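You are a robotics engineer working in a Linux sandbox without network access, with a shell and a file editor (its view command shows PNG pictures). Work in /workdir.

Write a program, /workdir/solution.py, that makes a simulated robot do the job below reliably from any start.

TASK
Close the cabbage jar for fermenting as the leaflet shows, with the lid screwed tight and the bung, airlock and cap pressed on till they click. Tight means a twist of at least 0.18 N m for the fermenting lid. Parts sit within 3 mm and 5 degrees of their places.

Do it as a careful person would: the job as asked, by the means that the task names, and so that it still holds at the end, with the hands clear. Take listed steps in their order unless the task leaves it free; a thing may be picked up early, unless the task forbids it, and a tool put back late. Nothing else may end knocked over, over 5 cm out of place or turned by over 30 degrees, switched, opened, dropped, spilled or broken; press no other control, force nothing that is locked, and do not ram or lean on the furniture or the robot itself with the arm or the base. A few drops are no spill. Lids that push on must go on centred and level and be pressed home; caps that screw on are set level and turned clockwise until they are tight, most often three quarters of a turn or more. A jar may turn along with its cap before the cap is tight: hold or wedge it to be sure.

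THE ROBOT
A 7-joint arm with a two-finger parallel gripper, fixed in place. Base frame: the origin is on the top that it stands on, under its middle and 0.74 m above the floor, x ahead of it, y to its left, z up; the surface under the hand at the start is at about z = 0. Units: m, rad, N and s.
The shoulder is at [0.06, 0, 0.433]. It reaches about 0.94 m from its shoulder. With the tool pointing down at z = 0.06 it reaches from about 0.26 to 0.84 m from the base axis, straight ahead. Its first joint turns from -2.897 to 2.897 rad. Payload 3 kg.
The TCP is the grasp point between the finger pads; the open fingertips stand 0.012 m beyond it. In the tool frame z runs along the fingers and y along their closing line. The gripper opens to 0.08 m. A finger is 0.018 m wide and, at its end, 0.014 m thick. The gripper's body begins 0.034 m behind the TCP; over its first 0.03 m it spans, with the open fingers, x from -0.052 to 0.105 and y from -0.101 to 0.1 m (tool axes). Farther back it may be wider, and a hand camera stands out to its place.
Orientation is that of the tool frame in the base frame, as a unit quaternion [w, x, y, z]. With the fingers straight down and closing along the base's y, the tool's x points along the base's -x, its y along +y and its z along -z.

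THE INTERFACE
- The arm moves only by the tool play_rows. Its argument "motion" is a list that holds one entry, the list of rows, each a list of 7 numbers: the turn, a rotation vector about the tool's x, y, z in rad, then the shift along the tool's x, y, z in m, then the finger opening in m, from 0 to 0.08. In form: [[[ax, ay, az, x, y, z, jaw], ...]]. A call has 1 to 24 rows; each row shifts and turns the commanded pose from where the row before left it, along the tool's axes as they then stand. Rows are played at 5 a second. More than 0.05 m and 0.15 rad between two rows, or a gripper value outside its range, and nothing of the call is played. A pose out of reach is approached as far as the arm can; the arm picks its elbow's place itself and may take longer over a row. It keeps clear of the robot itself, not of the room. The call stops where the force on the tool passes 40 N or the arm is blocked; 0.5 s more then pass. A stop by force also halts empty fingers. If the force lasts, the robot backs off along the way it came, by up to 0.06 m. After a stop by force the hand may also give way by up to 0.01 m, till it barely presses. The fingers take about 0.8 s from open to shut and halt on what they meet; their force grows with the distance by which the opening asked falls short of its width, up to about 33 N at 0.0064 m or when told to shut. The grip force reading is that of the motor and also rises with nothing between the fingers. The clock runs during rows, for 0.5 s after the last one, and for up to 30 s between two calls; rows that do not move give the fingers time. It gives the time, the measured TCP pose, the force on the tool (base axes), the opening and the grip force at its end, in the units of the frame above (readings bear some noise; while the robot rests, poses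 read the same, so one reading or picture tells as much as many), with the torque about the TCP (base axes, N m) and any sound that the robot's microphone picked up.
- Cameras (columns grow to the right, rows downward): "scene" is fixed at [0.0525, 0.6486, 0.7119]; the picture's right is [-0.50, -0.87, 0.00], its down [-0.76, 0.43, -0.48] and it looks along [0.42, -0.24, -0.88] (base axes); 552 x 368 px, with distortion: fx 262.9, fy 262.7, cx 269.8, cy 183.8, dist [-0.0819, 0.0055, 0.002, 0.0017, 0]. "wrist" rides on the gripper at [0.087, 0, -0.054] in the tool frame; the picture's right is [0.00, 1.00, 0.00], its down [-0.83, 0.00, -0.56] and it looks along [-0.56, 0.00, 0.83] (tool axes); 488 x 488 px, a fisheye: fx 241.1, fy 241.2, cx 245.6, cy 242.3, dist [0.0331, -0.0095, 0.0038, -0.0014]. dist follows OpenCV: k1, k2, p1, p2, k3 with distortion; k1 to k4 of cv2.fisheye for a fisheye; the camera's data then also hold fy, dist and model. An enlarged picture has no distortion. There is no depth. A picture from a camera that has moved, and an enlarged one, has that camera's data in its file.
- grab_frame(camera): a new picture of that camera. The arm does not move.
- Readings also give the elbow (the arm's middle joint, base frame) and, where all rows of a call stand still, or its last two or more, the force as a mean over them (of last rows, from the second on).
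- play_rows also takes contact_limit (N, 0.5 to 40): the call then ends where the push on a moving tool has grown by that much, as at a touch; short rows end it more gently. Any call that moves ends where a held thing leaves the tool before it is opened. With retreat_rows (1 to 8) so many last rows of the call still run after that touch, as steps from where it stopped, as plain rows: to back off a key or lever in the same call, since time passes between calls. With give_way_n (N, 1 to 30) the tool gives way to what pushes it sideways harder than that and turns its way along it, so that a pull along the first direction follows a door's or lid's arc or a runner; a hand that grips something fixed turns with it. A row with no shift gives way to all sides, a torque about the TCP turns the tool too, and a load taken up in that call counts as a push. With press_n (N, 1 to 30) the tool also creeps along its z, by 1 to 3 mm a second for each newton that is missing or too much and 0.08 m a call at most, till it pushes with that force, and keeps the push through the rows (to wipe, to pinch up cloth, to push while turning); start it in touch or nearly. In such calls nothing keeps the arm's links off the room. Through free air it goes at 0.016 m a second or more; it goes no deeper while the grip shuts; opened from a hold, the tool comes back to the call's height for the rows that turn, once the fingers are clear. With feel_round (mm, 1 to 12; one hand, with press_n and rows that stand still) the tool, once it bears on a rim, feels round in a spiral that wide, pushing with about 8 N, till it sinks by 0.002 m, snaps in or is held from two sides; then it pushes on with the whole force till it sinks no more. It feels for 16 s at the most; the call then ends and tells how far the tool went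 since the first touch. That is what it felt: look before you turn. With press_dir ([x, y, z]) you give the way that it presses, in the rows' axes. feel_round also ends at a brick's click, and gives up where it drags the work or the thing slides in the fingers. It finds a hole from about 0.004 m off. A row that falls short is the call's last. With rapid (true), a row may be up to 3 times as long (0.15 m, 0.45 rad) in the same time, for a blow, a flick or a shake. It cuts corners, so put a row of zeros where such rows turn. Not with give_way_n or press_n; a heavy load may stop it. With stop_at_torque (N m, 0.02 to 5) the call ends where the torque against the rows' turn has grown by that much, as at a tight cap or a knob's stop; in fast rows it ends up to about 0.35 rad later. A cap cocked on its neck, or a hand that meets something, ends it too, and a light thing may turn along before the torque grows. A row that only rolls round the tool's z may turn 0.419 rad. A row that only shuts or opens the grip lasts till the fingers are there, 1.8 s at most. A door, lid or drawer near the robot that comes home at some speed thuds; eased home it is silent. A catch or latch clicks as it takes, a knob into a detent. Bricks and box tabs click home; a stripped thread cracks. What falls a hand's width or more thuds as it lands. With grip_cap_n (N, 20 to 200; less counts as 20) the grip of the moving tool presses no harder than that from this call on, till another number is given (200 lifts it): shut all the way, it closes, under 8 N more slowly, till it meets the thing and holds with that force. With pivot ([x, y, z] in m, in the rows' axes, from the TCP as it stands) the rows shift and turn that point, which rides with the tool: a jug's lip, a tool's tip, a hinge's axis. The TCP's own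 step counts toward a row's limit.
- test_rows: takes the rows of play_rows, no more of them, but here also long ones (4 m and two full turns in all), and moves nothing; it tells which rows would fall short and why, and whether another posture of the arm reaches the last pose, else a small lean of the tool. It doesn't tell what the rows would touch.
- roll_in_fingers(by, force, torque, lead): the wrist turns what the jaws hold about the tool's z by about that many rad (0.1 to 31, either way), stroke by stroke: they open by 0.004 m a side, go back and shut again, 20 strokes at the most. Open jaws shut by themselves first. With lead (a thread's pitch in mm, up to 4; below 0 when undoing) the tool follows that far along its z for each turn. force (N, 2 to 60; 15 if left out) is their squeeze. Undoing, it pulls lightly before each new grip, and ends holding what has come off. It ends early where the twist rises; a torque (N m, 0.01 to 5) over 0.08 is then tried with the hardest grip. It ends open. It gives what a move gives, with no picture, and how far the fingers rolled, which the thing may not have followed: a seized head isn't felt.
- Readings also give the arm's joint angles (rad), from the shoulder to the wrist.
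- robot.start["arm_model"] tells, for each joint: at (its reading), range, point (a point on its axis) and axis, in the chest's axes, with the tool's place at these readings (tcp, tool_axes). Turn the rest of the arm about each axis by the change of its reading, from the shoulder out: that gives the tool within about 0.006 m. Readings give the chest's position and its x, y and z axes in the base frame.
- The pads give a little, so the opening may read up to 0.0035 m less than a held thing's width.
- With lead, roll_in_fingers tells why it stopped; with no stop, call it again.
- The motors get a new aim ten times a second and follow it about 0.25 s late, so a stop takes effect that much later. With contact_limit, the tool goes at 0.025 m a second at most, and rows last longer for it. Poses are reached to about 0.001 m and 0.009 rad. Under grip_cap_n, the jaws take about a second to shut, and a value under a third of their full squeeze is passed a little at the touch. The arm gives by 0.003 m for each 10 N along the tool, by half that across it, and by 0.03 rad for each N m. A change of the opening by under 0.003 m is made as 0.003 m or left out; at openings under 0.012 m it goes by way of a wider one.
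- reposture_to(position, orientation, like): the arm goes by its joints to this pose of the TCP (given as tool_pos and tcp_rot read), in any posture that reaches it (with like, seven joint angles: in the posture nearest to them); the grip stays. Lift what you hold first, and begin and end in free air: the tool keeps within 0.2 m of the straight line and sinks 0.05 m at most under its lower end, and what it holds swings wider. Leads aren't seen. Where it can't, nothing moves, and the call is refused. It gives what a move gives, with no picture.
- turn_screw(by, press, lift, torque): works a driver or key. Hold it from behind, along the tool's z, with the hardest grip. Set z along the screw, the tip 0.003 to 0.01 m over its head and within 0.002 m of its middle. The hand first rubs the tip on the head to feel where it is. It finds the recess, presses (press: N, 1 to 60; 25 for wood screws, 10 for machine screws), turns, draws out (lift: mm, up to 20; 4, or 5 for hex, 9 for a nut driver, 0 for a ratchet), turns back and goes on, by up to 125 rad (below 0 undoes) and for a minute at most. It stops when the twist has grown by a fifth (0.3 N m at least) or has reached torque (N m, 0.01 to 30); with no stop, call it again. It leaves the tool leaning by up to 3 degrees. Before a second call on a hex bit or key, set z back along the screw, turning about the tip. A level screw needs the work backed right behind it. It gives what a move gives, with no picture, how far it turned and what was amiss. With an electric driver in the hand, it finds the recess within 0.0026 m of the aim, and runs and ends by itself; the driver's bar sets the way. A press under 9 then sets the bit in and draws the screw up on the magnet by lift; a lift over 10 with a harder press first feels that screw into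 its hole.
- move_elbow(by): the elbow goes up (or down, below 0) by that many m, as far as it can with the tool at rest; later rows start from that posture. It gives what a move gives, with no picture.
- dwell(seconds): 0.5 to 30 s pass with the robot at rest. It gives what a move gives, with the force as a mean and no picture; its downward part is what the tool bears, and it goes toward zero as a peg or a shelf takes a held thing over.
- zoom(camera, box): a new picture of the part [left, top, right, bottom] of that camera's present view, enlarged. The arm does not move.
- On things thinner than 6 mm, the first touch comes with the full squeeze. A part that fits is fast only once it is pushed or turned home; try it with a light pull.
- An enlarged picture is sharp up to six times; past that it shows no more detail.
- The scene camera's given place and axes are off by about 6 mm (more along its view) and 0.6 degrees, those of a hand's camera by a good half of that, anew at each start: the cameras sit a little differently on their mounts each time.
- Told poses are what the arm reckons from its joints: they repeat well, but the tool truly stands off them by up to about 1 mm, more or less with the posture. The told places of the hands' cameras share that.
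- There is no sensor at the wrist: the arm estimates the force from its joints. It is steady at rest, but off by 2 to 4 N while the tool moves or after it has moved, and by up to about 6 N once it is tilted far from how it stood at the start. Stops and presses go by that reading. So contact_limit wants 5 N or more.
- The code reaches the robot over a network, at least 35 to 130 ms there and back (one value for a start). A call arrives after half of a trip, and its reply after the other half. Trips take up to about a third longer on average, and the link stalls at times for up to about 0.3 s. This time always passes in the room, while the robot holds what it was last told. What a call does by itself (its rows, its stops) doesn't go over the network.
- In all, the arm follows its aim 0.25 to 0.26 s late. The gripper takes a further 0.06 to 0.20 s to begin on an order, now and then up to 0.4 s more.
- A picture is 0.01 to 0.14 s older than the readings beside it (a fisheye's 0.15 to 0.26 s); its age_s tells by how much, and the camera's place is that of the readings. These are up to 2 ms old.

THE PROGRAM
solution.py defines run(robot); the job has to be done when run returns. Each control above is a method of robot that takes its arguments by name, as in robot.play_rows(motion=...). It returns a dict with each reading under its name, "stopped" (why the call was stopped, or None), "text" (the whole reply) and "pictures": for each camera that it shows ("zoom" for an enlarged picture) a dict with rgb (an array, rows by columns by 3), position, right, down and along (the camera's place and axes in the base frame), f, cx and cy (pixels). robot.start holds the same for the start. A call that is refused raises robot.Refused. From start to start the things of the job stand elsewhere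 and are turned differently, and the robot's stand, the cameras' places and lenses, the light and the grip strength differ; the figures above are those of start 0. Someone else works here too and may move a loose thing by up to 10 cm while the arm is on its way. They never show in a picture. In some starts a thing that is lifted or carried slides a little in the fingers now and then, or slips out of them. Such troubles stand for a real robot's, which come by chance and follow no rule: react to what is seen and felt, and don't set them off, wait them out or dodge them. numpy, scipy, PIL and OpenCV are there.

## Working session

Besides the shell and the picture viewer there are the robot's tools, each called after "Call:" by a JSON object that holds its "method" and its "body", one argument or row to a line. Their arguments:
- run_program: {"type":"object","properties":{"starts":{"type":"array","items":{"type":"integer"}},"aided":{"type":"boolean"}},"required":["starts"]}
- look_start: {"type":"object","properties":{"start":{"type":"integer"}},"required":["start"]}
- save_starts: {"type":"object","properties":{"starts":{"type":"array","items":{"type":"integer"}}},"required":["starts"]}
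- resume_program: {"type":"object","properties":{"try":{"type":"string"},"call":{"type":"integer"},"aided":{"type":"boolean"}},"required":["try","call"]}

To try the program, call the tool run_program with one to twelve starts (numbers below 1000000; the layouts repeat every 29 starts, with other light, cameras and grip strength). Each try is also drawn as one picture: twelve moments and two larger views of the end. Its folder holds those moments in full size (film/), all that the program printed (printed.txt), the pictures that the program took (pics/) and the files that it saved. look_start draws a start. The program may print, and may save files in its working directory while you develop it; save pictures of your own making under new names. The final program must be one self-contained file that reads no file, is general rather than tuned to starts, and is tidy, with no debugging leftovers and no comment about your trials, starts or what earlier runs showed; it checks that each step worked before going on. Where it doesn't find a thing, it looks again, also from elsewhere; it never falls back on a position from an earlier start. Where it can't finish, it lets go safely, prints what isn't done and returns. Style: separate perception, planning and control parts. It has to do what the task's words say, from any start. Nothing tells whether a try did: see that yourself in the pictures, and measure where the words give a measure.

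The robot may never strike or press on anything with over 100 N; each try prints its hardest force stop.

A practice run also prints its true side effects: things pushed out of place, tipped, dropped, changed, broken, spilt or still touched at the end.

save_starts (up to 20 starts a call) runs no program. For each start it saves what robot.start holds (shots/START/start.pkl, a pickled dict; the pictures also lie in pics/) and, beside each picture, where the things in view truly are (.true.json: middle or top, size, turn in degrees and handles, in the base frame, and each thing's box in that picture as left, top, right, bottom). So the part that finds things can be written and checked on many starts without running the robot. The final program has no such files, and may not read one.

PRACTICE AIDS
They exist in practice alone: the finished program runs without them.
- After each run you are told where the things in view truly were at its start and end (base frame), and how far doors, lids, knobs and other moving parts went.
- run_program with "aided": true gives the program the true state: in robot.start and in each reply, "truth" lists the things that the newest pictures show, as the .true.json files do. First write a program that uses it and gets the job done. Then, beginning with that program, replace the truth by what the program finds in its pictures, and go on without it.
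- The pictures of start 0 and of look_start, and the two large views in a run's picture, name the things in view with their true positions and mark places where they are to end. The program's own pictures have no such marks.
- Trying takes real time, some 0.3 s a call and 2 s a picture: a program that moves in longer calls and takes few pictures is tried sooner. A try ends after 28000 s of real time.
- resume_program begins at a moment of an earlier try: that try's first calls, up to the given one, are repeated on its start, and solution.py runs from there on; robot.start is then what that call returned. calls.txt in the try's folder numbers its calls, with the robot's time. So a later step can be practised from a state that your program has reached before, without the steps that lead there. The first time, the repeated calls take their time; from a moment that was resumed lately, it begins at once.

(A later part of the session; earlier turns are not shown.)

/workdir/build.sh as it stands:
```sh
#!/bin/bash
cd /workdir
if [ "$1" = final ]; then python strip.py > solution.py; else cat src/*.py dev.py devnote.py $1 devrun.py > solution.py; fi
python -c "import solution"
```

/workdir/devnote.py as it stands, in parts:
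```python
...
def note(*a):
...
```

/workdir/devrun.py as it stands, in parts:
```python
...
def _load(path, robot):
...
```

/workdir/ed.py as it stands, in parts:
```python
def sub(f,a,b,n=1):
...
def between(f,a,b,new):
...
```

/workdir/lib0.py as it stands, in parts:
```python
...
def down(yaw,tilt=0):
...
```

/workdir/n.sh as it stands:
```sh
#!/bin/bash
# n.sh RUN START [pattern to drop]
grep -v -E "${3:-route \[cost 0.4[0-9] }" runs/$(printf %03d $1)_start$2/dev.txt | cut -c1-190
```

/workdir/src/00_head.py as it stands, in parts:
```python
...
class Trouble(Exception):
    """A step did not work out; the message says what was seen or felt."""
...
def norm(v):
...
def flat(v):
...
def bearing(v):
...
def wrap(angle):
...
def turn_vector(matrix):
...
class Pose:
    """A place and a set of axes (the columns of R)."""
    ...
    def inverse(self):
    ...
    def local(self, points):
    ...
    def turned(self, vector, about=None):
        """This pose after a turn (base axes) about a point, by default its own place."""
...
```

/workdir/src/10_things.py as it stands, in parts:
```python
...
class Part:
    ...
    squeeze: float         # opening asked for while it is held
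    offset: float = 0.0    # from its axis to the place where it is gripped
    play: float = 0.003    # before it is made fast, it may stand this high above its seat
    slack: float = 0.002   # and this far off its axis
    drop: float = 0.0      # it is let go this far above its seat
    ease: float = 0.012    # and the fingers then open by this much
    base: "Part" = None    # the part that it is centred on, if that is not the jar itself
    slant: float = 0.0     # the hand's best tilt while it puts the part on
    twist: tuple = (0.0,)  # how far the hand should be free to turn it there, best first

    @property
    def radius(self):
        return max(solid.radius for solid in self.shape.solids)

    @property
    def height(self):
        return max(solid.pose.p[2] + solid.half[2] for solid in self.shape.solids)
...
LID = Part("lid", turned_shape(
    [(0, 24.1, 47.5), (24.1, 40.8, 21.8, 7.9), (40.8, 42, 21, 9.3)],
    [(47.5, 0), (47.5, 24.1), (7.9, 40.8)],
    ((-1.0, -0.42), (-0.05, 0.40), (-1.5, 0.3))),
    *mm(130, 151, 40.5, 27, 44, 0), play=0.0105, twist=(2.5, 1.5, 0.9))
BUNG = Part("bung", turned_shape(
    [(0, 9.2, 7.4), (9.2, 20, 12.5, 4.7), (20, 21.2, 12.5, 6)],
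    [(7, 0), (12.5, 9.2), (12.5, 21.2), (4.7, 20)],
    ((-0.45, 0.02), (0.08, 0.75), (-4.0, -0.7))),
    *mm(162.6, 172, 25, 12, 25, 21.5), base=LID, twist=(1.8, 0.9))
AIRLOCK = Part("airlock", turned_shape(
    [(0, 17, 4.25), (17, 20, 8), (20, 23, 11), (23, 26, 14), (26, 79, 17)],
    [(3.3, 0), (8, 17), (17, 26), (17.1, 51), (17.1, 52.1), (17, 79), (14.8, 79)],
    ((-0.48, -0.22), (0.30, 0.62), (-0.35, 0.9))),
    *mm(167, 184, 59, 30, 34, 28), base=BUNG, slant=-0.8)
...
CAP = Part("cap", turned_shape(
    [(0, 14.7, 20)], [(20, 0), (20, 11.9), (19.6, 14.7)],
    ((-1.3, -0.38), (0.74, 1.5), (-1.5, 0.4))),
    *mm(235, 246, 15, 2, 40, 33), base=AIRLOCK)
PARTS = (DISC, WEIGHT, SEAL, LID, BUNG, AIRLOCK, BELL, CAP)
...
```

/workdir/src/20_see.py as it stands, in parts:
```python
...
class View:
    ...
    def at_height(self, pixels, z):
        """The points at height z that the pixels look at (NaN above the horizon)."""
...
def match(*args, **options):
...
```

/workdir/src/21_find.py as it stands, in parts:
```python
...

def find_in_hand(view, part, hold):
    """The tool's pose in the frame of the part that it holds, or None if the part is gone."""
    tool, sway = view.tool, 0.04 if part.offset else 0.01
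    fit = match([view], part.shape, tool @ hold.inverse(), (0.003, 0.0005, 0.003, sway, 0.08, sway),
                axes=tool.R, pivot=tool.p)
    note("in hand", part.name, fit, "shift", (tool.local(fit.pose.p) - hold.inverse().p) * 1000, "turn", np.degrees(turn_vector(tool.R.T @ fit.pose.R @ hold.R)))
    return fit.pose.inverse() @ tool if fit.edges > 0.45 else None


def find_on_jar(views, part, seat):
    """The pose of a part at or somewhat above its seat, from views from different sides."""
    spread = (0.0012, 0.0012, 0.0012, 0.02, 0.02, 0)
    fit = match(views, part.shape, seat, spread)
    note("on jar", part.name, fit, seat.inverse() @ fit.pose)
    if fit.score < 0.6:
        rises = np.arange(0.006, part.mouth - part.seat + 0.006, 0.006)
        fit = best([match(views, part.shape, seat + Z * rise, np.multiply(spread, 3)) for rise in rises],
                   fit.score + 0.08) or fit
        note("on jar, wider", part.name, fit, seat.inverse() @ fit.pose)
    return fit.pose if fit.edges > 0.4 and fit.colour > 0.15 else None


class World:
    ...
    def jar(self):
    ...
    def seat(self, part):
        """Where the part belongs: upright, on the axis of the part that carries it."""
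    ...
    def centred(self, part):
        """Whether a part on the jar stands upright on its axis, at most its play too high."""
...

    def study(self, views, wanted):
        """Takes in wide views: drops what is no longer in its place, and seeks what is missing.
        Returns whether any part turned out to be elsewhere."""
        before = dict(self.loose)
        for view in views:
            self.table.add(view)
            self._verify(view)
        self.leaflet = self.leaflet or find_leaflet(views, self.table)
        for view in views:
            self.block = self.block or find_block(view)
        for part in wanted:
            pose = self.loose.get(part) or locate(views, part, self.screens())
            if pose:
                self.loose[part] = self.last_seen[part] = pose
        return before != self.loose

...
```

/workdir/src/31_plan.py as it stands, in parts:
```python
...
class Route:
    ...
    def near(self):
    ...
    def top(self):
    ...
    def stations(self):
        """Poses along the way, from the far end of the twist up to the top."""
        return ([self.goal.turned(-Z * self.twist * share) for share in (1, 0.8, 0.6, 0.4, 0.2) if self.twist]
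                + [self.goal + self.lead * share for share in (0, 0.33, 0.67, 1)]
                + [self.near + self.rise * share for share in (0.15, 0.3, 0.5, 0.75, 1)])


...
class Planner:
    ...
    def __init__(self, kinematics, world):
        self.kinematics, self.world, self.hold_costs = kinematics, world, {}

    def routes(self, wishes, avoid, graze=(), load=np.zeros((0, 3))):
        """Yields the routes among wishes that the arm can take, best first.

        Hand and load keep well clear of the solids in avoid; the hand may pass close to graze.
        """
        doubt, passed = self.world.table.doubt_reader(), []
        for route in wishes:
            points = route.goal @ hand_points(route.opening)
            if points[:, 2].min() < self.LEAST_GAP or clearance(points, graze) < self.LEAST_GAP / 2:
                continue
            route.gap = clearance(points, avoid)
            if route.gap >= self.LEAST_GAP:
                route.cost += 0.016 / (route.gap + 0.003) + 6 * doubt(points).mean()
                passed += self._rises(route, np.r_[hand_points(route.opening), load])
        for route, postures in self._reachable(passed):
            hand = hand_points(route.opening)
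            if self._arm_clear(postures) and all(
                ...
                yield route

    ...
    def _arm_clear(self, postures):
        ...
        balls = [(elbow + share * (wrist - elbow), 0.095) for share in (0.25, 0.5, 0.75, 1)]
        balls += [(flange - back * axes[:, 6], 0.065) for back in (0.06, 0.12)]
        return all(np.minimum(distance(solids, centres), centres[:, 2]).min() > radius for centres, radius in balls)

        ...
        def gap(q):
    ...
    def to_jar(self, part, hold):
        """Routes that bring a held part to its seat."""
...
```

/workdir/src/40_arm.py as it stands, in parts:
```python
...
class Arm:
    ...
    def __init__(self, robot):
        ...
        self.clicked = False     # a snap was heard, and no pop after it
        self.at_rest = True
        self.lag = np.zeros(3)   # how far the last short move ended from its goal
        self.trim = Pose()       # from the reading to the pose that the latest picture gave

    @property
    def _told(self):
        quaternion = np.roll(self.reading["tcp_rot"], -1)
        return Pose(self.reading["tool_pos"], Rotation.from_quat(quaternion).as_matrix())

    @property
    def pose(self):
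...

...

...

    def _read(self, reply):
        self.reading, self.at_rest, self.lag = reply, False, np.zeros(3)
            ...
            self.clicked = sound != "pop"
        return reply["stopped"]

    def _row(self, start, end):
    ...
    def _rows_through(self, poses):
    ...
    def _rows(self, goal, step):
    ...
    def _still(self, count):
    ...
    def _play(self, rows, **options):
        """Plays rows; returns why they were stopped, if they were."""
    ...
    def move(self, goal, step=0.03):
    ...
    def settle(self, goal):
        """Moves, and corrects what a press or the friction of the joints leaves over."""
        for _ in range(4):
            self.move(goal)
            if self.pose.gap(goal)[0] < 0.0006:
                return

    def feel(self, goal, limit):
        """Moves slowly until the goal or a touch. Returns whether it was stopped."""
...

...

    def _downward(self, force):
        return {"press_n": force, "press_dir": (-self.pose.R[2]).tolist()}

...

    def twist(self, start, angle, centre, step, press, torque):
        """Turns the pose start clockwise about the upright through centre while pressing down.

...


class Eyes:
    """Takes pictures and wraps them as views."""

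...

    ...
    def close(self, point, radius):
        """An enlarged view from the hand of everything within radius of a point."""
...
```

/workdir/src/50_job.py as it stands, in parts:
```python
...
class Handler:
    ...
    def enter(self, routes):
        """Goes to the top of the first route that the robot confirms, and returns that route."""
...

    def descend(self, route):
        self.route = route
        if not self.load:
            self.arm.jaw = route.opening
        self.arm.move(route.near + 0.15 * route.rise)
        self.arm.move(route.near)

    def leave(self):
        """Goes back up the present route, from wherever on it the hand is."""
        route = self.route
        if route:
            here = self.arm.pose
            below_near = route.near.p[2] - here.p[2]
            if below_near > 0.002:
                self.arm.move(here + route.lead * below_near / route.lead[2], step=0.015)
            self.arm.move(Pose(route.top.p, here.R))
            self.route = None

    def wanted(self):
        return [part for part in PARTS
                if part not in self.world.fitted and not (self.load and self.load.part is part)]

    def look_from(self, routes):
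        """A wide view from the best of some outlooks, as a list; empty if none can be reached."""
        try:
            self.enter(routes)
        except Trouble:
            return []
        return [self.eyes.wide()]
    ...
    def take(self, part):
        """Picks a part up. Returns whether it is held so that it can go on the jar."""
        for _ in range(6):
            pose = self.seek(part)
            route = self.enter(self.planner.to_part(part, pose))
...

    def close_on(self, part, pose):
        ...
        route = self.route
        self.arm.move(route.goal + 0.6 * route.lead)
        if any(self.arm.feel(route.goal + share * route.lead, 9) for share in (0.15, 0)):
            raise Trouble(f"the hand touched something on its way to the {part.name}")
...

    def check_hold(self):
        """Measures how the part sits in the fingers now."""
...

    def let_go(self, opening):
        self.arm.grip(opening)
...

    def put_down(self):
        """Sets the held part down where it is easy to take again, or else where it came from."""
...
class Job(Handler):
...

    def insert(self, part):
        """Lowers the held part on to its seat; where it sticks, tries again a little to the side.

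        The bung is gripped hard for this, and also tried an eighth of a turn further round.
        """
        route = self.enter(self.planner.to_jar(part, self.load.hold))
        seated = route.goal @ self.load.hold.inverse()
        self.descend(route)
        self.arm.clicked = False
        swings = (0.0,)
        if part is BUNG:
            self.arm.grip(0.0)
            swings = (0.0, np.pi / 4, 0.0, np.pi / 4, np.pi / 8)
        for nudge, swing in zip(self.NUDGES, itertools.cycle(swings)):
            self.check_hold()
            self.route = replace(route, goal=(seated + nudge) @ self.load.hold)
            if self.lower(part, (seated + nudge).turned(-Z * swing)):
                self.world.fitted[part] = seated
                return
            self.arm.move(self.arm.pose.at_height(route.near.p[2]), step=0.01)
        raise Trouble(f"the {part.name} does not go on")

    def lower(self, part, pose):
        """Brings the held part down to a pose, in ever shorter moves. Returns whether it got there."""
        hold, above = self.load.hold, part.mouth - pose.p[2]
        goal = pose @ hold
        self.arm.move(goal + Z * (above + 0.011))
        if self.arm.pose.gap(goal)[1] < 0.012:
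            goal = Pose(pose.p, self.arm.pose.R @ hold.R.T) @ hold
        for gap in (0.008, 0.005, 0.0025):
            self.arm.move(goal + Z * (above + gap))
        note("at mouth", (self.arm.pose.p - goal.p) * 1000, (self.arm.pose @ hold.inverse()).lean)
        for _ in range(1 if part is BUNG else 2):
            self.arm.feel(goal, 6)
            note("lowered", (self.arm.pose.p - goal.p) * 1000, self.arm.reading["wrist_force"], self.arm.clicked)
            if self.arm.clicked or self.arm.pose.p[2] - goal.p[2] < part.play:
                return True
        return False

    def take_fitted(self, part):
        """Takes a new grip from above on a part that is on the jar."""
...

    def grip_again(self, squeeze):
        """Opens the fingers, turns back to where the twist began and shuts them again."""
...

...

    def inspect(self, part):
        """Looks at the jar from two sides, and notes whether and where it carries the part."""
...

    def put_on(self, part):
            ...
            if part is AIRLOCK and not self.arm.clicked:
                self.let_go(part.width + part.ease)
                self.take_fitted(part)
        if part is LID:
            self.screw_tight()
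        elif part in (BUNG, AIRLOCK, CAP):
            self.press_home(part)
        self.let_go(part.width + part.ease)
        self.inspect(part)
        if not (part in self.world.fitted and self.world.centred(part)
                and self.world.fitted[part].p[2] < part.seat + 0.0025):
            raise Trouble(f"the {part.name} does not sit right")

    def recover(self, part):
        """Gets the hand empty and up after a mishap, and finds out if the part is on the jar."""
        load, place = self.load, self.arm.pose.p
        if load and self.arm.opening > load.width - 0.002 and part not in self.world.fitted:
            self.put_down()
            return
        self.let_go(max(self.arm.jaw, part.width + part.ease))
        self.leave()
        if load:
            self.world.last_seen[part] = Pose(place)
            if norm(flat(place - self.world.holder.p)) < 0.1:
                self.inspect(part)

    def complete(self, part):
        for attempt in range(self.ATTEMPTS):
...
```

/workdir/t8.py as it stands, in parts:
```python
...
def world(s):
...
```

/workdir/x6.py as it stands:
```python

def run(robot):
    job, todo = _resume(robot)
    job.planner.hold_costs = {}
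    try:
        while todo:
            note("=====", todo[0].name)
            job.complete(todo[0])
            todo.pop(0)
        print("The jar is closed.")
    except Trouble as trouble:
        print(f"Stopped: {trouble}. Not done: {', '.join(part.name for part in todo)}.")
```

```bash
cd /workdir; cp -r src tmp/src_046; cat ed.py; cat > e1.py <<'EOF'
from ed import *
# ---- things
sub('things', "play=0.0105, twist=(2.5, 1.5, 0.9))", "play=0.0105, twist=tuple(np.radians((300, 210, 150, 90, 60))))")
sub('things', "base=LID, twist=(1.8, 0.9))", "base=LID, twist=(-1.8, -0.9))")
sub('things', "# how far the hand should be free to turn it there, best first", "# how far clockwise the hand should be free to turn it there, best first")
# ---- plan
sub('plan', "[self.goal.turned(-Z * self.twist * share) for share in (1, 0.8, 0.6, 0.4, 0.2) if self.twist]",
    "[self.goal.turned(-Z * angle) for angle in np.linspace(self.twist, 0, 1 + int(2.2 * abs(self.twist)))[:-1]]")
sub('plan', """        self.kinematics, self.world, self.hold_costs = kinematics, world, {}
""", """        self.kinematics, self.world = kinematics, world
        self.hold_costs = {}
        self.mishaps = []  # goals of routes on which something went wrong
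""")
sub('plan', """                route.cost += 0.016 / (route.gap + 0.003) + 6 * doubt(points).mean()
""", """                route.cost += 0.016 / (route.gap + 0.003) + 6 * doubt(points).mean()
                route.cost += sum(np.all(np.less(route.goal.gap(goal), (0.04, 0.6))) for goal in self.mishaps)
""")
sub('plan', """        balls += [(flange - back * axes[:, 6], 0.065) for back in (0.06, 0.12)]
""", """        balls += [(wrist + 0.085 * axes[:, 5] - back * axes[:, 4], 0.078) for back in (0, 0.1)]
        balls += [(flange - back * axes[:, 6], 0.065) for back in (0.06, 0.12)]
""")
# ---- find
between('find', "def find_in_hand(", "def find_on_jar(", '''def find_in_hand(view, part, hold, play=0.0005):
    """The tool's pose in the frame of the part between its fingers, or None if the part is gone."""
    tool, sway = view.tool, 0.04 if part.offset else 0.01
    fit = match([view], part.shape, tool @ hold.inverse(), (0.003, play, 0.003, sway, 0.08, sway),
                axes=tool.R, pivot=tool.p)
    note("in hand", part.name, fit, "shift", (tool.local(fit.pose.p) - hold.inverse().p) * 1000, "turn", np.degrees(turn_vector(tool.R.T @ fit.pose.R @ hold.R)))
    return fit.pose.inverse() @ tool if fit.edges > 0.45 else None


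''')
# ---- arm
sub('arm', """        self.at_rest = True
        self.lag""", """        self.slipped = False     # since the last grip, the robot has told of a thing leaving the fingers
        self.at_rest = True
        self.lag""")
sub('arm', """        return reply["stopped"]
""", """        if "left the tool" in (reply["stopped"] or ""):
            self.slipped = True
            raise Trouble("it slipped out of the fingers")
        return reply["stopped"]
""")
between('arm', "    def feel(", "    def _downward(", '''    def feel(self, goal, limit, step=0.01):
        """Moves slowly until the goal or a touch. Returns whether it was stopped."""
        return bool(self._play(self._rows(goal, step), contact_limit=limit))

    def grip(self, opening):
        self.jaw, self.slipped = opening, False
        self._play(self._still(1))

''')
between('arm', "    def twist(", "class Eyes:", '''    def twist(self, poses, press, torque):
        """Goes through poses while pressing down. Returns whether the torque stopped it."""
        return bool(self._play(self._rows_through(poses), stop_at_torque=torque, **self._downward(press)))

    def sweep(self, poses):
        if self._play(self._rows_through(poses)):
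            raise Trouble("the hand touched something as it turned")


''')
EOF
python e1.py
```

```text
def sub(f,a,b,n=1):
    f='/workdir/src/'+{'head':'00_head','things':'10_things','see':'20_see','find':'21_find','kin':'30_kin','plan':'31_plan','arm':'40_arm','job':'50_job'}[f]+'.py'
    s=open(f).read(); assert s.count(a)>=1,(f,a); assert n==0 or s.count(a)==1,('many',f,a); open(f,'w').write(s.replace(a,b))
def between(f,a,b,new):
    f='/workdir/src/'+{'head':'00_head','things':'10_things','see':'20_see','find':'21_find','kin':'30_kin','plan':'31_plan','arm':'40_arm','job':'50_job'}[f]+'.py'
    s=open(f).read(); i=s.index(a); j=s.index(b,i) if b else len(s); open(f,'w').write(s[:i]+new+s[j:])
```

```bash
cd /workdir; cat > e2.py <<'EOF'
from ed import *
between('job', "    def descend(", "    def wanted(", '''    def descend(self, route):
        self.route = route
        if not self.load:
            self.arm.jaw = route.opening
        self.arm.move(route.near + 0.15 * route.rise)
        self.arm.move(route.near, step=0.012)

    def lift(self):
        """Goes back up the last stretch of the present route. A part that sticks on the jar is left there."""
        here, route, load = self.arm.pose, self.route, self.load
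        below_near = route.near.p[2] - here.p[2]
        if load and here.p[2] > 0.1 and below_near > 0.006:
            self.arm.move(here + 0.006 * Z, step=0.002)
            if self.arm.pull > 9:
                self.arm.move(here, step=0.002)
                self.let_go(route.opening)
                raise Trouble(f"the {load.part.name} sticks on the jar")
        if below_near > 0.002:
            self.arm.move(here + route.lead * below_near / route.lead[2], step=0.015)

    def leave(self):
        """Goes back up the present route, from wherever on it the hand is."""
        if self.route:
            self.lift()
            self.arm.move(Pose(self.route.top.p, self.arm.pose.R))
            self.route = None

''')
sub('job', "        self.arm.move(route.goal + 0.6 * route.lead)\n", "        self.arm.move(route.goal + 0.6 * route.lead, step=0.012)\n")
between('job', "    def check_hold(", "    def let_go(", '''    def see_hold(self, **options):
        """How the part sits between the fingers now, or None if it does not show there."""
        load = self.load
        view = self.eyes.close(load.part.middle(self.arm.pose @ load.hold.inverse()), load.part.shape.size / 2 + 0.025)
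        return find_in_hand(view, load.part, load.hold, **options)

    def check_hold(self):
        hold = self.see_hold()
        if hold is None:
            raise Trouble(f"the {self.load.part.name} does not show between the fingers")
        self.load.hold = hold

    def still_holds(self):
        return self.load and not self.arm.slipped and self.arm.opening > self.load.width - 0.002 and self.see_hold()

''')
between('job', "    def insert(", "    def take_fitted(", '''    def insert(self, part):
        """Lowers the held part on to its seat; where it sticks, tries again a little to the side."""
        route = self.enter(self.planner.to_jar(part, self.load.hold))
        seated = route.goal @ self.load.hold.inverse()
        self.descend(route)
        self.arm.clicked = False
        for nudge in self.NUDGES:
            self.check_hold()
            self.route = replace(route, goal=(seated + nudge) @ self.load.hold)
            if self.lower(part, seated + nudge):
                self.world.fitted[part] = seated
                return
            self.lift()
        raise Trouble(f"the {part.name} does not go on")

    def lower(self, part, pose):
        """Brings the held part down to a pose, slowly enough not to jolt the jar. Returns whether it got there.

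        The bung first finds its hole in the soft grip, and is then gripped hard and pressed in.
        """
        hold, above = self.load.hold, part.mouth - pose.p[2]
        goal = pose @ hold
        self.arm.move(goal + Z * (above + 0.011))
        if self.arm.pose.gap(goal)[1] < 0.012:
            goal = Pose(pose.p, self.arm.pose.R @ hold.R.T) @ hold
        for gap in (0.008, 0.005, 0.0025):
            self.arm.move(goal + Z * (above + gap))
        note("at mouth", (self.arm.pose.p - goal.p) * 1000, (self.arm.pose @ hold.inverse()).lean)

        def arrived():
            note("lowered", (self.arm.pose.p - goal.p) * 1000, self.arm.reading["wrist_force"], self.arm.clicked)
            return self.arm.clicked or self.arm.pose.p[2] - goal.p[2] < part.play

        if part is BUNG:
            self.arm.feel(goal + Z * (above - 0.003), 10, step=0.0005)
            self.arm.grip(0.0)
            self.press()
            return arrived()
        for _ in range(2):
            self.arm.feel(goal, 6, step=0.001)
            if arrived():
                return True
        return False

''')
between('job', "    def grip_again(", "    def inspect(", '''    def turned(self):
        """How far the hand has turned clockwise from the goal of its route."""
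        middle = self.route.twist / 2
        return middle + wrap(bearing(self.route.goal.R[:, 0]) - bearing(self.arm.pose.R[:, 0]) - middle)

    def arc(self, angle, step, rise=0.0):
        """Poses about the held part's axis, from the present turn of the hand to the given one."""
        goal = self.route.goal.at_height(self.arm.pose.p[2] + rise)
        angles = np.linspace(self.turned(), angle, 2 + int(abs(angle - self.turned()) / step))
        return [goal.turned(-Z * angle, (goal @ self.load.hold.inverse()).p) for angle in angles[1:]]

    def grip_again(self, squeeze):
        """Opens the fingers, turns back to where the twist began, and shuts them evenly on the part."""
        load = self.load
        self.arm.grip(load.part.width + 0.016)
        self.arm.sweep(self.arc(0.0, 0.14, rise=0.003))
        seen = self.see_hold(play=0.002)
        if seen is None:
            raise Trouble(f"the {load.part.name} does not show on the jar")
        self.route.goal = Pose(self.arm.pose @ seen.inverse().p, self.route.goal.R @ load.hold.R.T) @ load.hold
        self.arm.settle(self.route.goal)
        note("settled", self.route.goal.local(self.arm.pose.p) * 1000)
        self.arm.grip(squeeze)
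        note("gripped again", self.route.goal.local(self.arm.pose.p) * 1000, self.arm.opening, self.arm.reading["grasp_force"], self.arm.reading["wrist_force"])
        if abs(self.arm.opening - load.part.width) > 0.0045:
            raise Trouble(f"the fingers missed the {load.part.name}")

    def screw_tight(self):
        """Turns the lid until the torque stops it, and stops it again as soon as it is turned on."""
        was_stopped, total = False, 0.0
        while total < 16:
            if self.turned() > self.route.twist - 0.2:
                self.grip_again(LID.squeeze)
            start, (step, torque) = self.turned(), (0.04, 0.5) if was_stopped else (0.1, 0.4)
            stopped = self.arm.twist(self.arc(min(start + 23.5 * step, self.route.twist), step), 6, torque)
            angle, height = self.turned() - start, (self.arm.pose @ self.load.hold.inverse()).p[2] - LID.seat
            note("twist", angle, stopped, height * 1000, self.arm.reading["torque"], self.arm.opening)
            if stopped and was_stopped and angle < 0.35:
                if height > 0.003:
                    raise Trouble("the lid jams before it is down")
                return
            was_stopped, total = stopped, total + max(angle, 0.3)
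        raise Trouble("the lid turns without getting tight")

    def press(self):
        """Presses ever harder, until there is a click."""
        for force in (10, 15, 20, 25, 30):
            if not self.arm.clicked:
                self.arm.press(force)
                note("pressed", force, (self.arm.pose.p - self.route.goal.p) * 1000, self.arm.reading["wrist_force"], self.arm.clicked)

    def press_home(self, part):
        if part is BUNG:
            self.turn_to_click(part)
        self.press()
        if not self.arm.clicked:
            raise Trouble(f"the {part.name} does not click")

    def turn_to_click(self, part):
        """Turns a part in its seat. The grip is light, so that its snap does not jolt what lies in the jar."""
        stroke = np.linspace(0, self.route.twist, 1 + int(abs(self.route.twist) / 0.2))[1:]
        for angle in itertools.islice(itertools.cycle(stroke), 12):
            if self.arm.clicked:
                return
            if angle == stroke[0]:
                self.grip_again(part.width - 0.0018)
            self.arm.sweep(self.arc(angle, 0.11))
            note("turned", angle, (self.arm.pose.p - self.route.goal.p) * 1000, self.arm.reading["wrist_force"], self.arm.reading["grasp_force"], self.arm.clicked)
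        self.grip_again(0.0)

''')
between('job', "        self.let_go(part.width + part.ease)\n        self.inspect(part)", "    def complete(", '''        self.let_go(part.width + part.ease)
        self.inspect(part)
        if part not in self.world.fitted:
            raise Trouble(f"the {part.name} does not show on the jar")
        if not (self.arm.clicked if part in (BUNG, AIRLOCK, CAP) else self.world.seated(part)):
            raise Trouble(f"the {part.name} does not sit right")

    def recover(self, part):
        """Gets the hand empty and up after a mishap, and finds out if the part is on the jar."""
        load, place = self.load, self.arm.pose.p
        if self.route:
            self.planner.mishaps.append(self.route.goal)
        if part not in self.world.fitted and self.still_holds():
            self.put_down()
            return
        self.let_go(max(self.arm.jaw, part.width + part.ease))
        self.leave()
        if load:
            self.world.last_seen[part] = Pose(place)
        if part not in self.world.loose and norm(flat(place - self.world.holder.p)) < 0.1:
            self.inspect(part)

''')
sub('find', '''    def study(self, views, wanted):''', '''    def seated(self, part):
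        return self.centred(part) and self.fitted[part].p[2] < part.seat + 0.0025

    def study(self, views, wanted):''')
sub('arm', '''    def _read(self, reply):''', '''    @property
    def pull(self):
        """The downward force on the tool."""
        return -self.reading["wrist_force"][2]

    def _read(self, reply):''')
sub('arm', "            if self.pose.gap(goal)[0] < 0.0006:", "            if self.pose.gap(goal)[0] < 0.0005:")
sub('arm', "        for _ in range(4):\n            self.move(goal)", "        for _ in range(6):\n            self.move(goal)")
EOF
python e2.py
cat > res.py <<'EOF'

def _resume(robot):
    import glob
    t, p = robot.start['time'], robot.start['tool_pos']
    best_ = None
    for path in sorted(glob.glob('/workdir/runs/*/ckpt_*.pkl'), reverse=True):
        try: meta = _pickle.load(open(path + '.meta', 'rb'))
        except Exception: continue
        d = abs(meta[0] - t) / 1000 + norm(np.array(meta[1]) - p) + 0.01 * norm(np.array(meta[2]) - robot.start['joint angles'])
        if best_ is None or d < best_[0]: best_ = d, path
    note('resume from', best_, t)
    job = _load(best_[1], robot)
    job.arm.reading = robot.start
    job.arm.slipped = False; job.planner.mishaps = []
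    name = best_[1].split('ckpt_')[1][:-4]
    return job, [part for part in PARTS[[p.name.split()[-1] for p in PARTS].index(name):]]
EOF
./build.sh "res.py x6.py"; grep "=====" runs/046_start4/dev.txt runs/046_start2/dev.txt runs/046_start1/dev.txt
```

```text
runs/046_start4/dev.txt:  . 25 ===== follower disc
runs/046_start4/dev.txt:  . 59 ===== weight
runs/046_start4/dev.txt:  . 93 ===== rim seal
runs/046_start4/dev.txt:  . 129 ===== lid
runs/046_start2/dev.txt:  . 25 ===== follower disc
runs/046_start2/dev.txt:  . 59 ===== weight
runs/046_start2/dev.txt:  . 93 ===== rim seal
runs/046_start2/dev.txt:  . 136 ===== lid
runs/046_start2/dev.txt:  . 209 ===== bung
runs/046_start2/dev.txt:  . 263 ===== airlock
runs/046_start1/dev.txt:  . 25 ===== follower disc
runs/046_start1/dev.txt:  . 59 ===== weight
runs/046_start1/dev.txt:  . 93 ===== rim seal
runs/046_start1/dev.txt:  . 129 ===== lid
runs/046_start1/dev.txt:  . 195 ===== bung
runs/046_start1/dev.txt:  . 311 ===== airlock
runs/046_start1/dev.txt:  . 433 ===== bell
runs/046_start1/dev.txt:  . 489 ===== cap
```

Call:
{"method": "resume_program", "body": {
  "try": "046_start4",
  "call": 129,
  "aided": true
}}

```text
start 4: the program ran to its end; ended at 509 s after 174 calls; force stops 0; side effects: none; picture: runs/055_start4/film.png
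truly, at the start (base frame, m): follower disc middle [0.312, 0.397, 0.025], turned -127.0 degrees; stoneware weight middle [0.206, 0.416, 0.02], turned -167.0 degrees; rim seal middle [0.292, 0.666, 0.006], turned 39.0 degrees; airlock bell middle [0.32, 0.06, 0.016], turned 1.0 degrees; fermenting lid middle [0.33, 0.526, 0.021], turned 24.0 degrees; rubber bung middle [0.103, 0.226, 0.011], turned -61.0 degrees; airlock middle [0.248, 0.08, 0.017], turned -173.0 degrees; airlock cap middle [0.404, -0.149, 0.008], turned -80.0 degrees; cabbage jar middle [0.255, 0.26, 0.079], turned -90.0 degrees
truly, at the end (base frame, m): follower disc middle [0.255, 0.261, 0.119], turned -97.0 degrees; airlock bell middle [0.32, 0.06, 0.016], turned 1.0 degrees; fermenting lid middle [0.255, 0.26, 0.151], turned 91.0 degrees; rubber bung middle [0.256, 0.259, 0.181], turned -5.0 degrees; airlock middle [0.248, 0.08, 0.017], turned -173.0 degrees; airlock cap middle [0.404, -0.149, 0.008], turned -80.0 degrees; cabbage jar middle [0.255, 0.26, 0.079], turned -91.0 degrees
bung: the bung does not show between the fingers
bung: the bung is nowhere to be seen
bung: the hand finds no clear way
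bung: the hand finds no clear way
bung: the hand finds no clear way
Stopped: the bung could not be put on. Not done: bung, airlock, bell, cap.
```

```bash
cd /workdir; ./n.sh 55 4 "test_rows" | head -70; python tr2.py 55 4 60-110 bung jar disc | cut -c1-170 | tail -42
```

```text
  . 0 resume from (np.float64(0.00032360679774994867), '/workdir/runs/046_start4/ckpt_lid.pkl') 194
  . 0 ===== lid
  . 0 route [cost 1.05 goal [331. 525.  40.] yaw 165 tilt 0 tw 0.0 direct q [1.1 0.2 0.  2.  0.  0.9 1.4]]
  . 8 close look lid <e0.91 c0.65 s1.00>
  . 8 correction 0.001442 0 0.05
  . 12 gripped lid 0.0439 28.1 [-0.0003 0.0009 -0.0003]
  . 14 route [cost 1.27 goal [256. 260. 170.] yaw 60 tilt 0 tw 5.2 direct q [ 0.4 -0.6  0.5  2.8  0.4  1.  -3.5]]
  . 20 in hand lid <e0.83 c0.54 s0.90> shift [-0.21 0.27 -0.78] turn [-0.03 -0.05 -0]
  . 24 at mouth [0.26 0.02 23.38] 0.002054
  . 25 lowered [-0.54 -0.48 7.98] [-1.6, -2.1, -5.0] False
  . 26 twist 2.357 False 5.677 [-0.1, -0.02, 0.08] 0.0439
  . 27 twist 2.348 False 2.975 [-0.1, 0.25, 0.17] 0.0433
  . 28 twist 0.5279 False 2.576 [-0.04, 0.13, 0.14] 0.0433
  . 33 in hand lid <e0.91 c0.56 s0.89> shift [-0.4 -0.17 -0.2] turn [-0.32 0.23 0]
  . 38 settled [-0.43 -0.06 0.2]
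  . 39 gripped again [-0.76 -0.22 0.4] 0.0433 28.3 [1.4, 2.0, -4.2]
  . 40 twist 2.356 False 1.106 [-0.33, 0.27, 0.11] 0.0431
  . 41 twist 2.092 True -1.294 [-0.1, 0.26, 0.02] 0.0433
  . 42 twist 0.02828 True -1.395 [0.09, -0.13, 0.13] 0.0433
  . 45 route [cost 0.67 goal [256. 261. 343.] yaw -45 tilt 0 tw 0.0 direct q [ 0.9 -0.6  0.   2.9  0.   0.8 -1.4]]
  . 48 route [cost 0.67 goal [256. 261. 343.] yaw 135 tilt 0 tw 0.0 direct q [ 0.9 -0.6  0.   2.9  0.   0.8  1.7]]
  . 51 on jar lid <e0.93 c0.79 s1.00> (-0.6 0.7 -0.6 | -0.1 -0.1 57.3)
  . 51 ===== bung
  . 51 route [cost 6.23 goal [102. 226.  28.] yaw -90 tilt 40 tw 0.0 REGRIP q [ 1.4 -0.3  0.   2.6 -0.1  1.5 -0.1]]
  . 59 close look bung <e0.94 c0.99 s0.91>
  . 59 correction 0.000474 0 0.002377
  . 63 gripped bung 0.0222 2.3 [-0.0004 -0.0002 0.0005]
  . 65 route [cost 0.44 goal [121. 494.  28.] yaw -90 tilt 40 tw 0.0 direct q [ 1.5  0.4 -0.   1.7 -0.1  1.7 -0.1]]
  . 73 route [cost 0.97 goal [121. 494.  25.] yaw 45 tilt 0 tw 0.0 direct q [ 1.4 -0.   0.   2.4  0.   0.8 -2.5]]
  . 81 close look bung <e0.01 c0.00 s1.00>
  . 82 route [cost 0.42 goal [111. 417. 400.] yaw -97 tilt 13 tw 0.0 direct q [ 1.4 -0.2  0.   2.4  0.   1.2  0. ]]
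  . 85 route [cost 0.98 goal [147. 437.  25.] yaw 75 tilt 0 tw 0.0 direct q [ 1.4 -0.2  0.   2.5  0.   0.8 -3.1]]
  . 93 close look bung <e0.40 c0.88 s1.00>
  . 93 correction 0.005932 0 0.05
  . 97 gripped bung 0.022 3 [-0 0.0003 0]
  . 99 route [cost 1.10 goal [255. 261. 188.] yaw 120 tilt 0 tw -1.8 direct q [ 0.9 -0.5  0.1  2.8  0.   0.9  1.9]]
  . 105 in hand bung <e0.42 c0.59 s0.82> shift [-7.83 0.11 3.76] turn [-0.03 -13.36 -0]
bung: the bung does not show between the fingers
  . 106 in hand bung <e0.40 c0.64 s0.83> shift [-7.41 0.11 3.46] turn [-0.04 -13.07 -0]
  . 108 route [cost 0.67 goal [256. 261. 343.] yaw -45 tilt 0 tw 0.0 direct q [ 0.9 -0.6  0.   2.9  0.   0.8 -1.4]]
  . 111 route [cost 0.67 goal [256. 261. 343.] yaw 135 tilt 0 tw 0.0 direct q [ 0.9 -0.6  0.   2.9  0.   0.8  1.7]]
  . 114 on jar bung <e0.27 c0.57 s1.00> (-0.1 0.5 0.7 | 0.1 0.0 57.3)
  . 114 on jar, wider bung <e0.27 c0.57 s1.00> (-0.1 0.5 0.7 | 0.1 0.0 57.3)
  . 114 route [cost 0.42 goal [311. 336. 400.] yaw -127 tilt 13 tw 0.0 direct q [ 0.9 -0.2  0.   2.4  0.   1.2  0. ]]
  . 117 route [cost 0.81 goal [311. 336. 400.] yaw 82 tilt -6 tw 0.0 direct q [ 1.8 -0.4 -0.8  2.4 -0.4  1.1 -3.3]]
  . 120 route [cost 0.42 goal [145. 594. 400.] yaw -98 tilt 13 tw 0.0 direct q [1.4 0.3 0.  1.7 0.  1.4 0. ]]
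  . 123 route [cost 0.42 goal [606. 249. 400.] yaw -155 tilt 13 tw 0.0 direct q [0.4 0.3 0.  1.7 0.  1.4 0. ]]
  . 126 route [cost 0.81 goal [ 36. 419. 400.] yaw 122 tilt -6 tw 0.0 direct q [ 2.5 -0.4 -0.8  2.4 -0.4  1.1 -3.3]]
  . 130 route [cost 0.42 goal [ 36. 419. 400.] yaw -87 tilt 13 tw 0.0 direct q [ 1.6 -0.2  0.   2.4  0.   1.2  0. ]]
  . 133 route [cost 0.81 goal [469.  95. 400.] yaw 42 tilt -6 tw 0.0 direct q [ 1.1 -0.4 -0.8  2.4 -0.4  1.1 -3.3]]
  . 136 route [cost 0.42 goal [469.  95. 400.] yaw -167 tilt 13 tw 0.0 direct q [ 0.2 -0.2  0.   2.4  0.   1.2  0. ]]
  . 139 route [cost 0.81 goal [ 434. -191.  400.] yaw 2 tilt -6 tw 0.0 direct q [ 0.4 -0.4 -0.8  2.4 -0.4  1.1 -3.3]]
  . 142 route [cost 0.42 goal [ 434. -191.  400.] yaw 153 tilt 13 tw 0.0 direct q [-0.5 -0.2  0.   2.4  0.   1.2  0. ]]
  . 145 route [cost 0.81 goal [ 223. -387.  400.] yaw -38 tilt -6 tw 0.0 direct q [-0.3 -0.4 -0.8  2.4 -0.4  1.1 -3.3]]
  . 148 route [cost 0.42 goal [ 223. -387.  400.] yaw 113 tilt 13 tw 0.0 direct q [-1.2 -0.2  0.   2.4  0.   1.2  0. ]]
bung: the bung is nowhere to be seen
  . 152 route [cost 0.42 goal [311. 336. 400.] yaw -127 tilt 13 tw 0.0 direct q [ 0.9 -0.2  0.   2.4  0.   1.2  0. ]]
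  . 156 route [cost 0.81 goal [311. 336. 400.] yaw 82 tilt -6 tw 0.0 direct q [ 1.8 -0.4 -0.8  2.4 -0.4  1.1 -3.3]]
  . 159 route [cost 0.42 goal [145. 594. 400.] yaw -98 tilt 13 tw 0.0 direct q [1.4 0.3 0.  1.7 0.  1.4 0. ]]
  . 162 route [cost 0.42 goal [606. 249. 400.] yaw -155 tilt 13 tw 0.0 direct q [0.4 0.3 0.  1.7 0.  1.4 0. ]]
  . 165 route [cost 0.81 goal [ 36. 419. 400.] yaw 122 tilt -6 tw 0.0 direct q [ 2.5 -0.4 -0.8  2.4 -0.4  1.1 -3.3]]
  . 169 route [cost 0.42 goal [ 36. 419. 400.] yaw -87 tilt 13 tw 0.0 direct q [ 1.6 -0.2  0.   2.4  0.   1.2  0. ]]
bung: the hand finds no clear way
bung: the hand finds no clear way
bung: the hand finds no clear way
Stopped: the bung could not be put on. Not done: bung, airlock, bell, cap.
  . 174 cpu 21.75
60 play  z53.1 yaw-90 o41.4 bung [103, 226, 11] y-61 t0 jar [255, 260, 79] y-91 t0 disc [255, 261, 119] y-97 t0 
61 play  z34.1 yaw-90 o41.4 bung [103, 226, 11] y-61 t0 jar [255, 260, 79] y-91 t0 disc [255, 261, 119] y-97 t0 
62 play  z28.2 yaw-90 o41.4 bung [103, 226, 11] y-61 t0 jar [255, 260, 79] y-91 t0 disc [255, 261, 119] y-97 t0 
63 play  z28.3 yaw-90 o22.2 bung [103, 226, 11] y-61 t0 jar [255, 260, 79] y-91 t0 disc [255, 261, 119] y-97 t0 
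64 play  z69.4 yaw-90 o22.2 bung [102, 262, 52] y-61 t0 jar [255, 260, 79] y-91 t0 disc [255, 261, 119] y-97 t0 
65 play  z345.3 yaw-90 o22.2 bung [103, 261, 328] y-61 t0 jar [255, 260, 79] y-91 t0 disc [255, 261, 119] y-97 t0 
66 repo  z358.3 yaw-90 o22.2 bung [121, 495, 341] y-61 t0 jar [255, 260, 79] y-91 t0 disc [255, 261, 119] y-97 t0 
68 play  z102.8 yaw-90 o22.2 bung [122, 494, 85] y-61 t0 jar [255, 260, 79] y-91 t0 disc [255, 261, 119] y-97 t0 
69 play  z57.7 yaw-90 o22.2 bung [120, 494, 40] y-61 t0 jar [255, 260, 79] y-91 t0 disc [255, 261, 119] y-97 t0 
70 play  z28.0 yaw-90 o22.0 bung [121, 495, 11] y-62 t1 jar [255, 260, 79] y-91 t0 disc [255, 261, 119] y-97 t0 
71 play  z27.9 yaw-90 o41.0 bung [121, 494, 11] y-62 t0 jar [255, 260, 79] y-91 t0 disc [255, 261, 119] y-97 t0 
72 play  z57.7 yaw-90 o41.0 bung [121, 494, 11] y-62 t0 jar [255, 260, 79] y-91 t0 disc [255, 261, 119] y-97 t0 
73 play  z358.9 yaw-90 o41.0 bung [121, 494, 11] y-62 t0 jar [255, 260, 79] y-91 t0 disc [255, 261, 119] y-97 t0 
74 repo  z342.4 yaw45 o41.0 bung [121, 494, 11] y-62 t0 jar [255, 260, 79] y-91 t0 disc [255, 261, 119] y-97 t0 
76 dwel  z342.3 yaw45 o41.0 bung [121, 494, 11] y-62 t0 jar [255, 260, 79] y-91 t0 disc [255, 261, 119] y-97 t0 
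78 play  z118.5 yaw45 o41.0 bung [121, 494, 11] y-62 t0 jar [255, 260, 79] y-91 t0 disc [255, 261, 119] y-97 t0 
79 play  z80.9 yaw45 o41.0 bung [150, 438, 12] y-48 t64 jar [255, 260, 79] y-91 t0 disc [255, 261, 119] y-97 t0 
80 dwel  z81.0 yaw45 o41.0 bung [146, 438, 11] y-62 t58 jar [255, 260, 79] y-91 t0 disc [255, 261, 119] y-97 t0 
82 play  z341.8 yaw45 o41.0 bung [146, 438, 11] y-62 t58 jar [255, 260, 79] y-91 t0 disc [255, 261, 119] y-97 t0 
83 repo  z400.0 yaw-97 o41.0 bung [146, 438, 11] y-62 t58 jar [255, 260, 79] y-91 t0 disc [255, 261, 119] y-97 t0 
84 dwel  z399.9 yaw-97 o41.0 bung [146, 438, 11] y-62 t58 jar [255, 260, 79] y-91 t0 disc [255, 261, 119] y-97 t0 
86 repo  z342.7 yaw75 o41.0 bung [146, 438, 11] y-62 t58 jar [255, 260, 79] y-91 t0 disc [255, 261, 119] y-97 t0 
88 dwel  z342.7 yaw75 o41.0 bung [146, 438, 11] y-62 t58 jar [255, 260, 79] y-91 t0 disc [255, 261, 119] y-97 t0 
90 play  z119.0 yaw75 o41.0 bung [146, 438, 11] y-62 t58 jar [255, 260, 79] y-91 t0 disc [255, 261, 119] y-97 t0 
91 play  z79.8 yaw75 o41.0 bung [146, 438, 11] y-62 t58 jar [255, 260, 79] y-91 t0 disc [255, 261, 119] y-97 t0 
92 dwel  z79.9 yaw75 o41.0 bung [146, 438, 11] y-62 t58 jar [255, 260, 79] y-91 t0 disc [255, 261, 119] y-97 t0 
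94 play  z58.2 yaw75 o41.0 bung [146, 438, 11] y-62 t58 jar [255, 260, 79] y-91 t0 disc [255, 261, 119] y-97 t0 
95 play  z33.8 yaw75 o41.0 bung [146, 438, 11] y-62 t58 jar [255, 260, 79] y-91 t0 disc [255, 261, 119] y-97 t0 
96 play  z25.1 yaw75 o41.0 bung [146, 438, 11] y-62 t58 jar [255, 260, 79] y-91 t0 disc [255, 261, 119] y-97 t0 
97 play  z25.1 yaw75 o22.0 bung [146, 438, 11] y-66 t58 jar [255, 260, 79] y-91 t0 disc [255, 261, 119] y-97 t0 
98 play  z79.9 yaw75 o22.0 bung [145, 438, 65] y-66 t58 jar [255, 260, 79] y-91 t0 disc [255, 261, 119] y-97 t0 
99 play  z341.4 yaw75 o22.0 bung [146, 438, 327] y-66 t58 jar [255, 260, 79] y-91 t0 disc [255, 261, 119] y-97 t0 
100 repo  z354.9 yaw120 o22.0 bung [268, 272, 341] y-22 t58 jar [255, 260, 79] y-91 t0 disc [255, 261, 119] y-97 t0 
102 play  z235.3 yaw120 o22.0 bung [259, 258, 221] y-22 t58 jar [255, 260, 79] y-91 t0 disc [255, 261, 119] y-97 t0 
103 play  z212.6 yaw120 o22.2 bung [257, 256, 198] y-22 t59 jar [255, 260, 79] y-91 t0 disc [255, 261, 119] y-97 t0 
104 dwel  z212.8 yaw120 o23.0 bung [257, 256, 198] y-22 t59 jar [255, 260, 79] y-91 t0 disc [255, 261, 119] y-97 t0 
107 play  z212.7 yaw120 o36.9 bung [256, 259, 181] y-5 t74 jar [255, 260, 79] y-91 t0 disc [255, 261, 119] y-97 t0 
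108 play  z355.5 yaw120 o36.9 bung [256, 259, 181] y-5 t74 jar [255, 260, 79] y-91 t0 disc [255, 261, 119] y-97 t0 
109 repo  z343.3 yaw-45 o36.9 bung [256, 259, 181] y-5 t74 jar [255, 260, 79] y-91 t0 disc [255, 261, 119] y-97 t0 
110 dwel  z343.3 yaw-45 o36.9 bung [256, 259, 181] y-5 t74 jar [255, 260, 79] y-91 t0 disc [255, 261, 119] y-97 t0 
```

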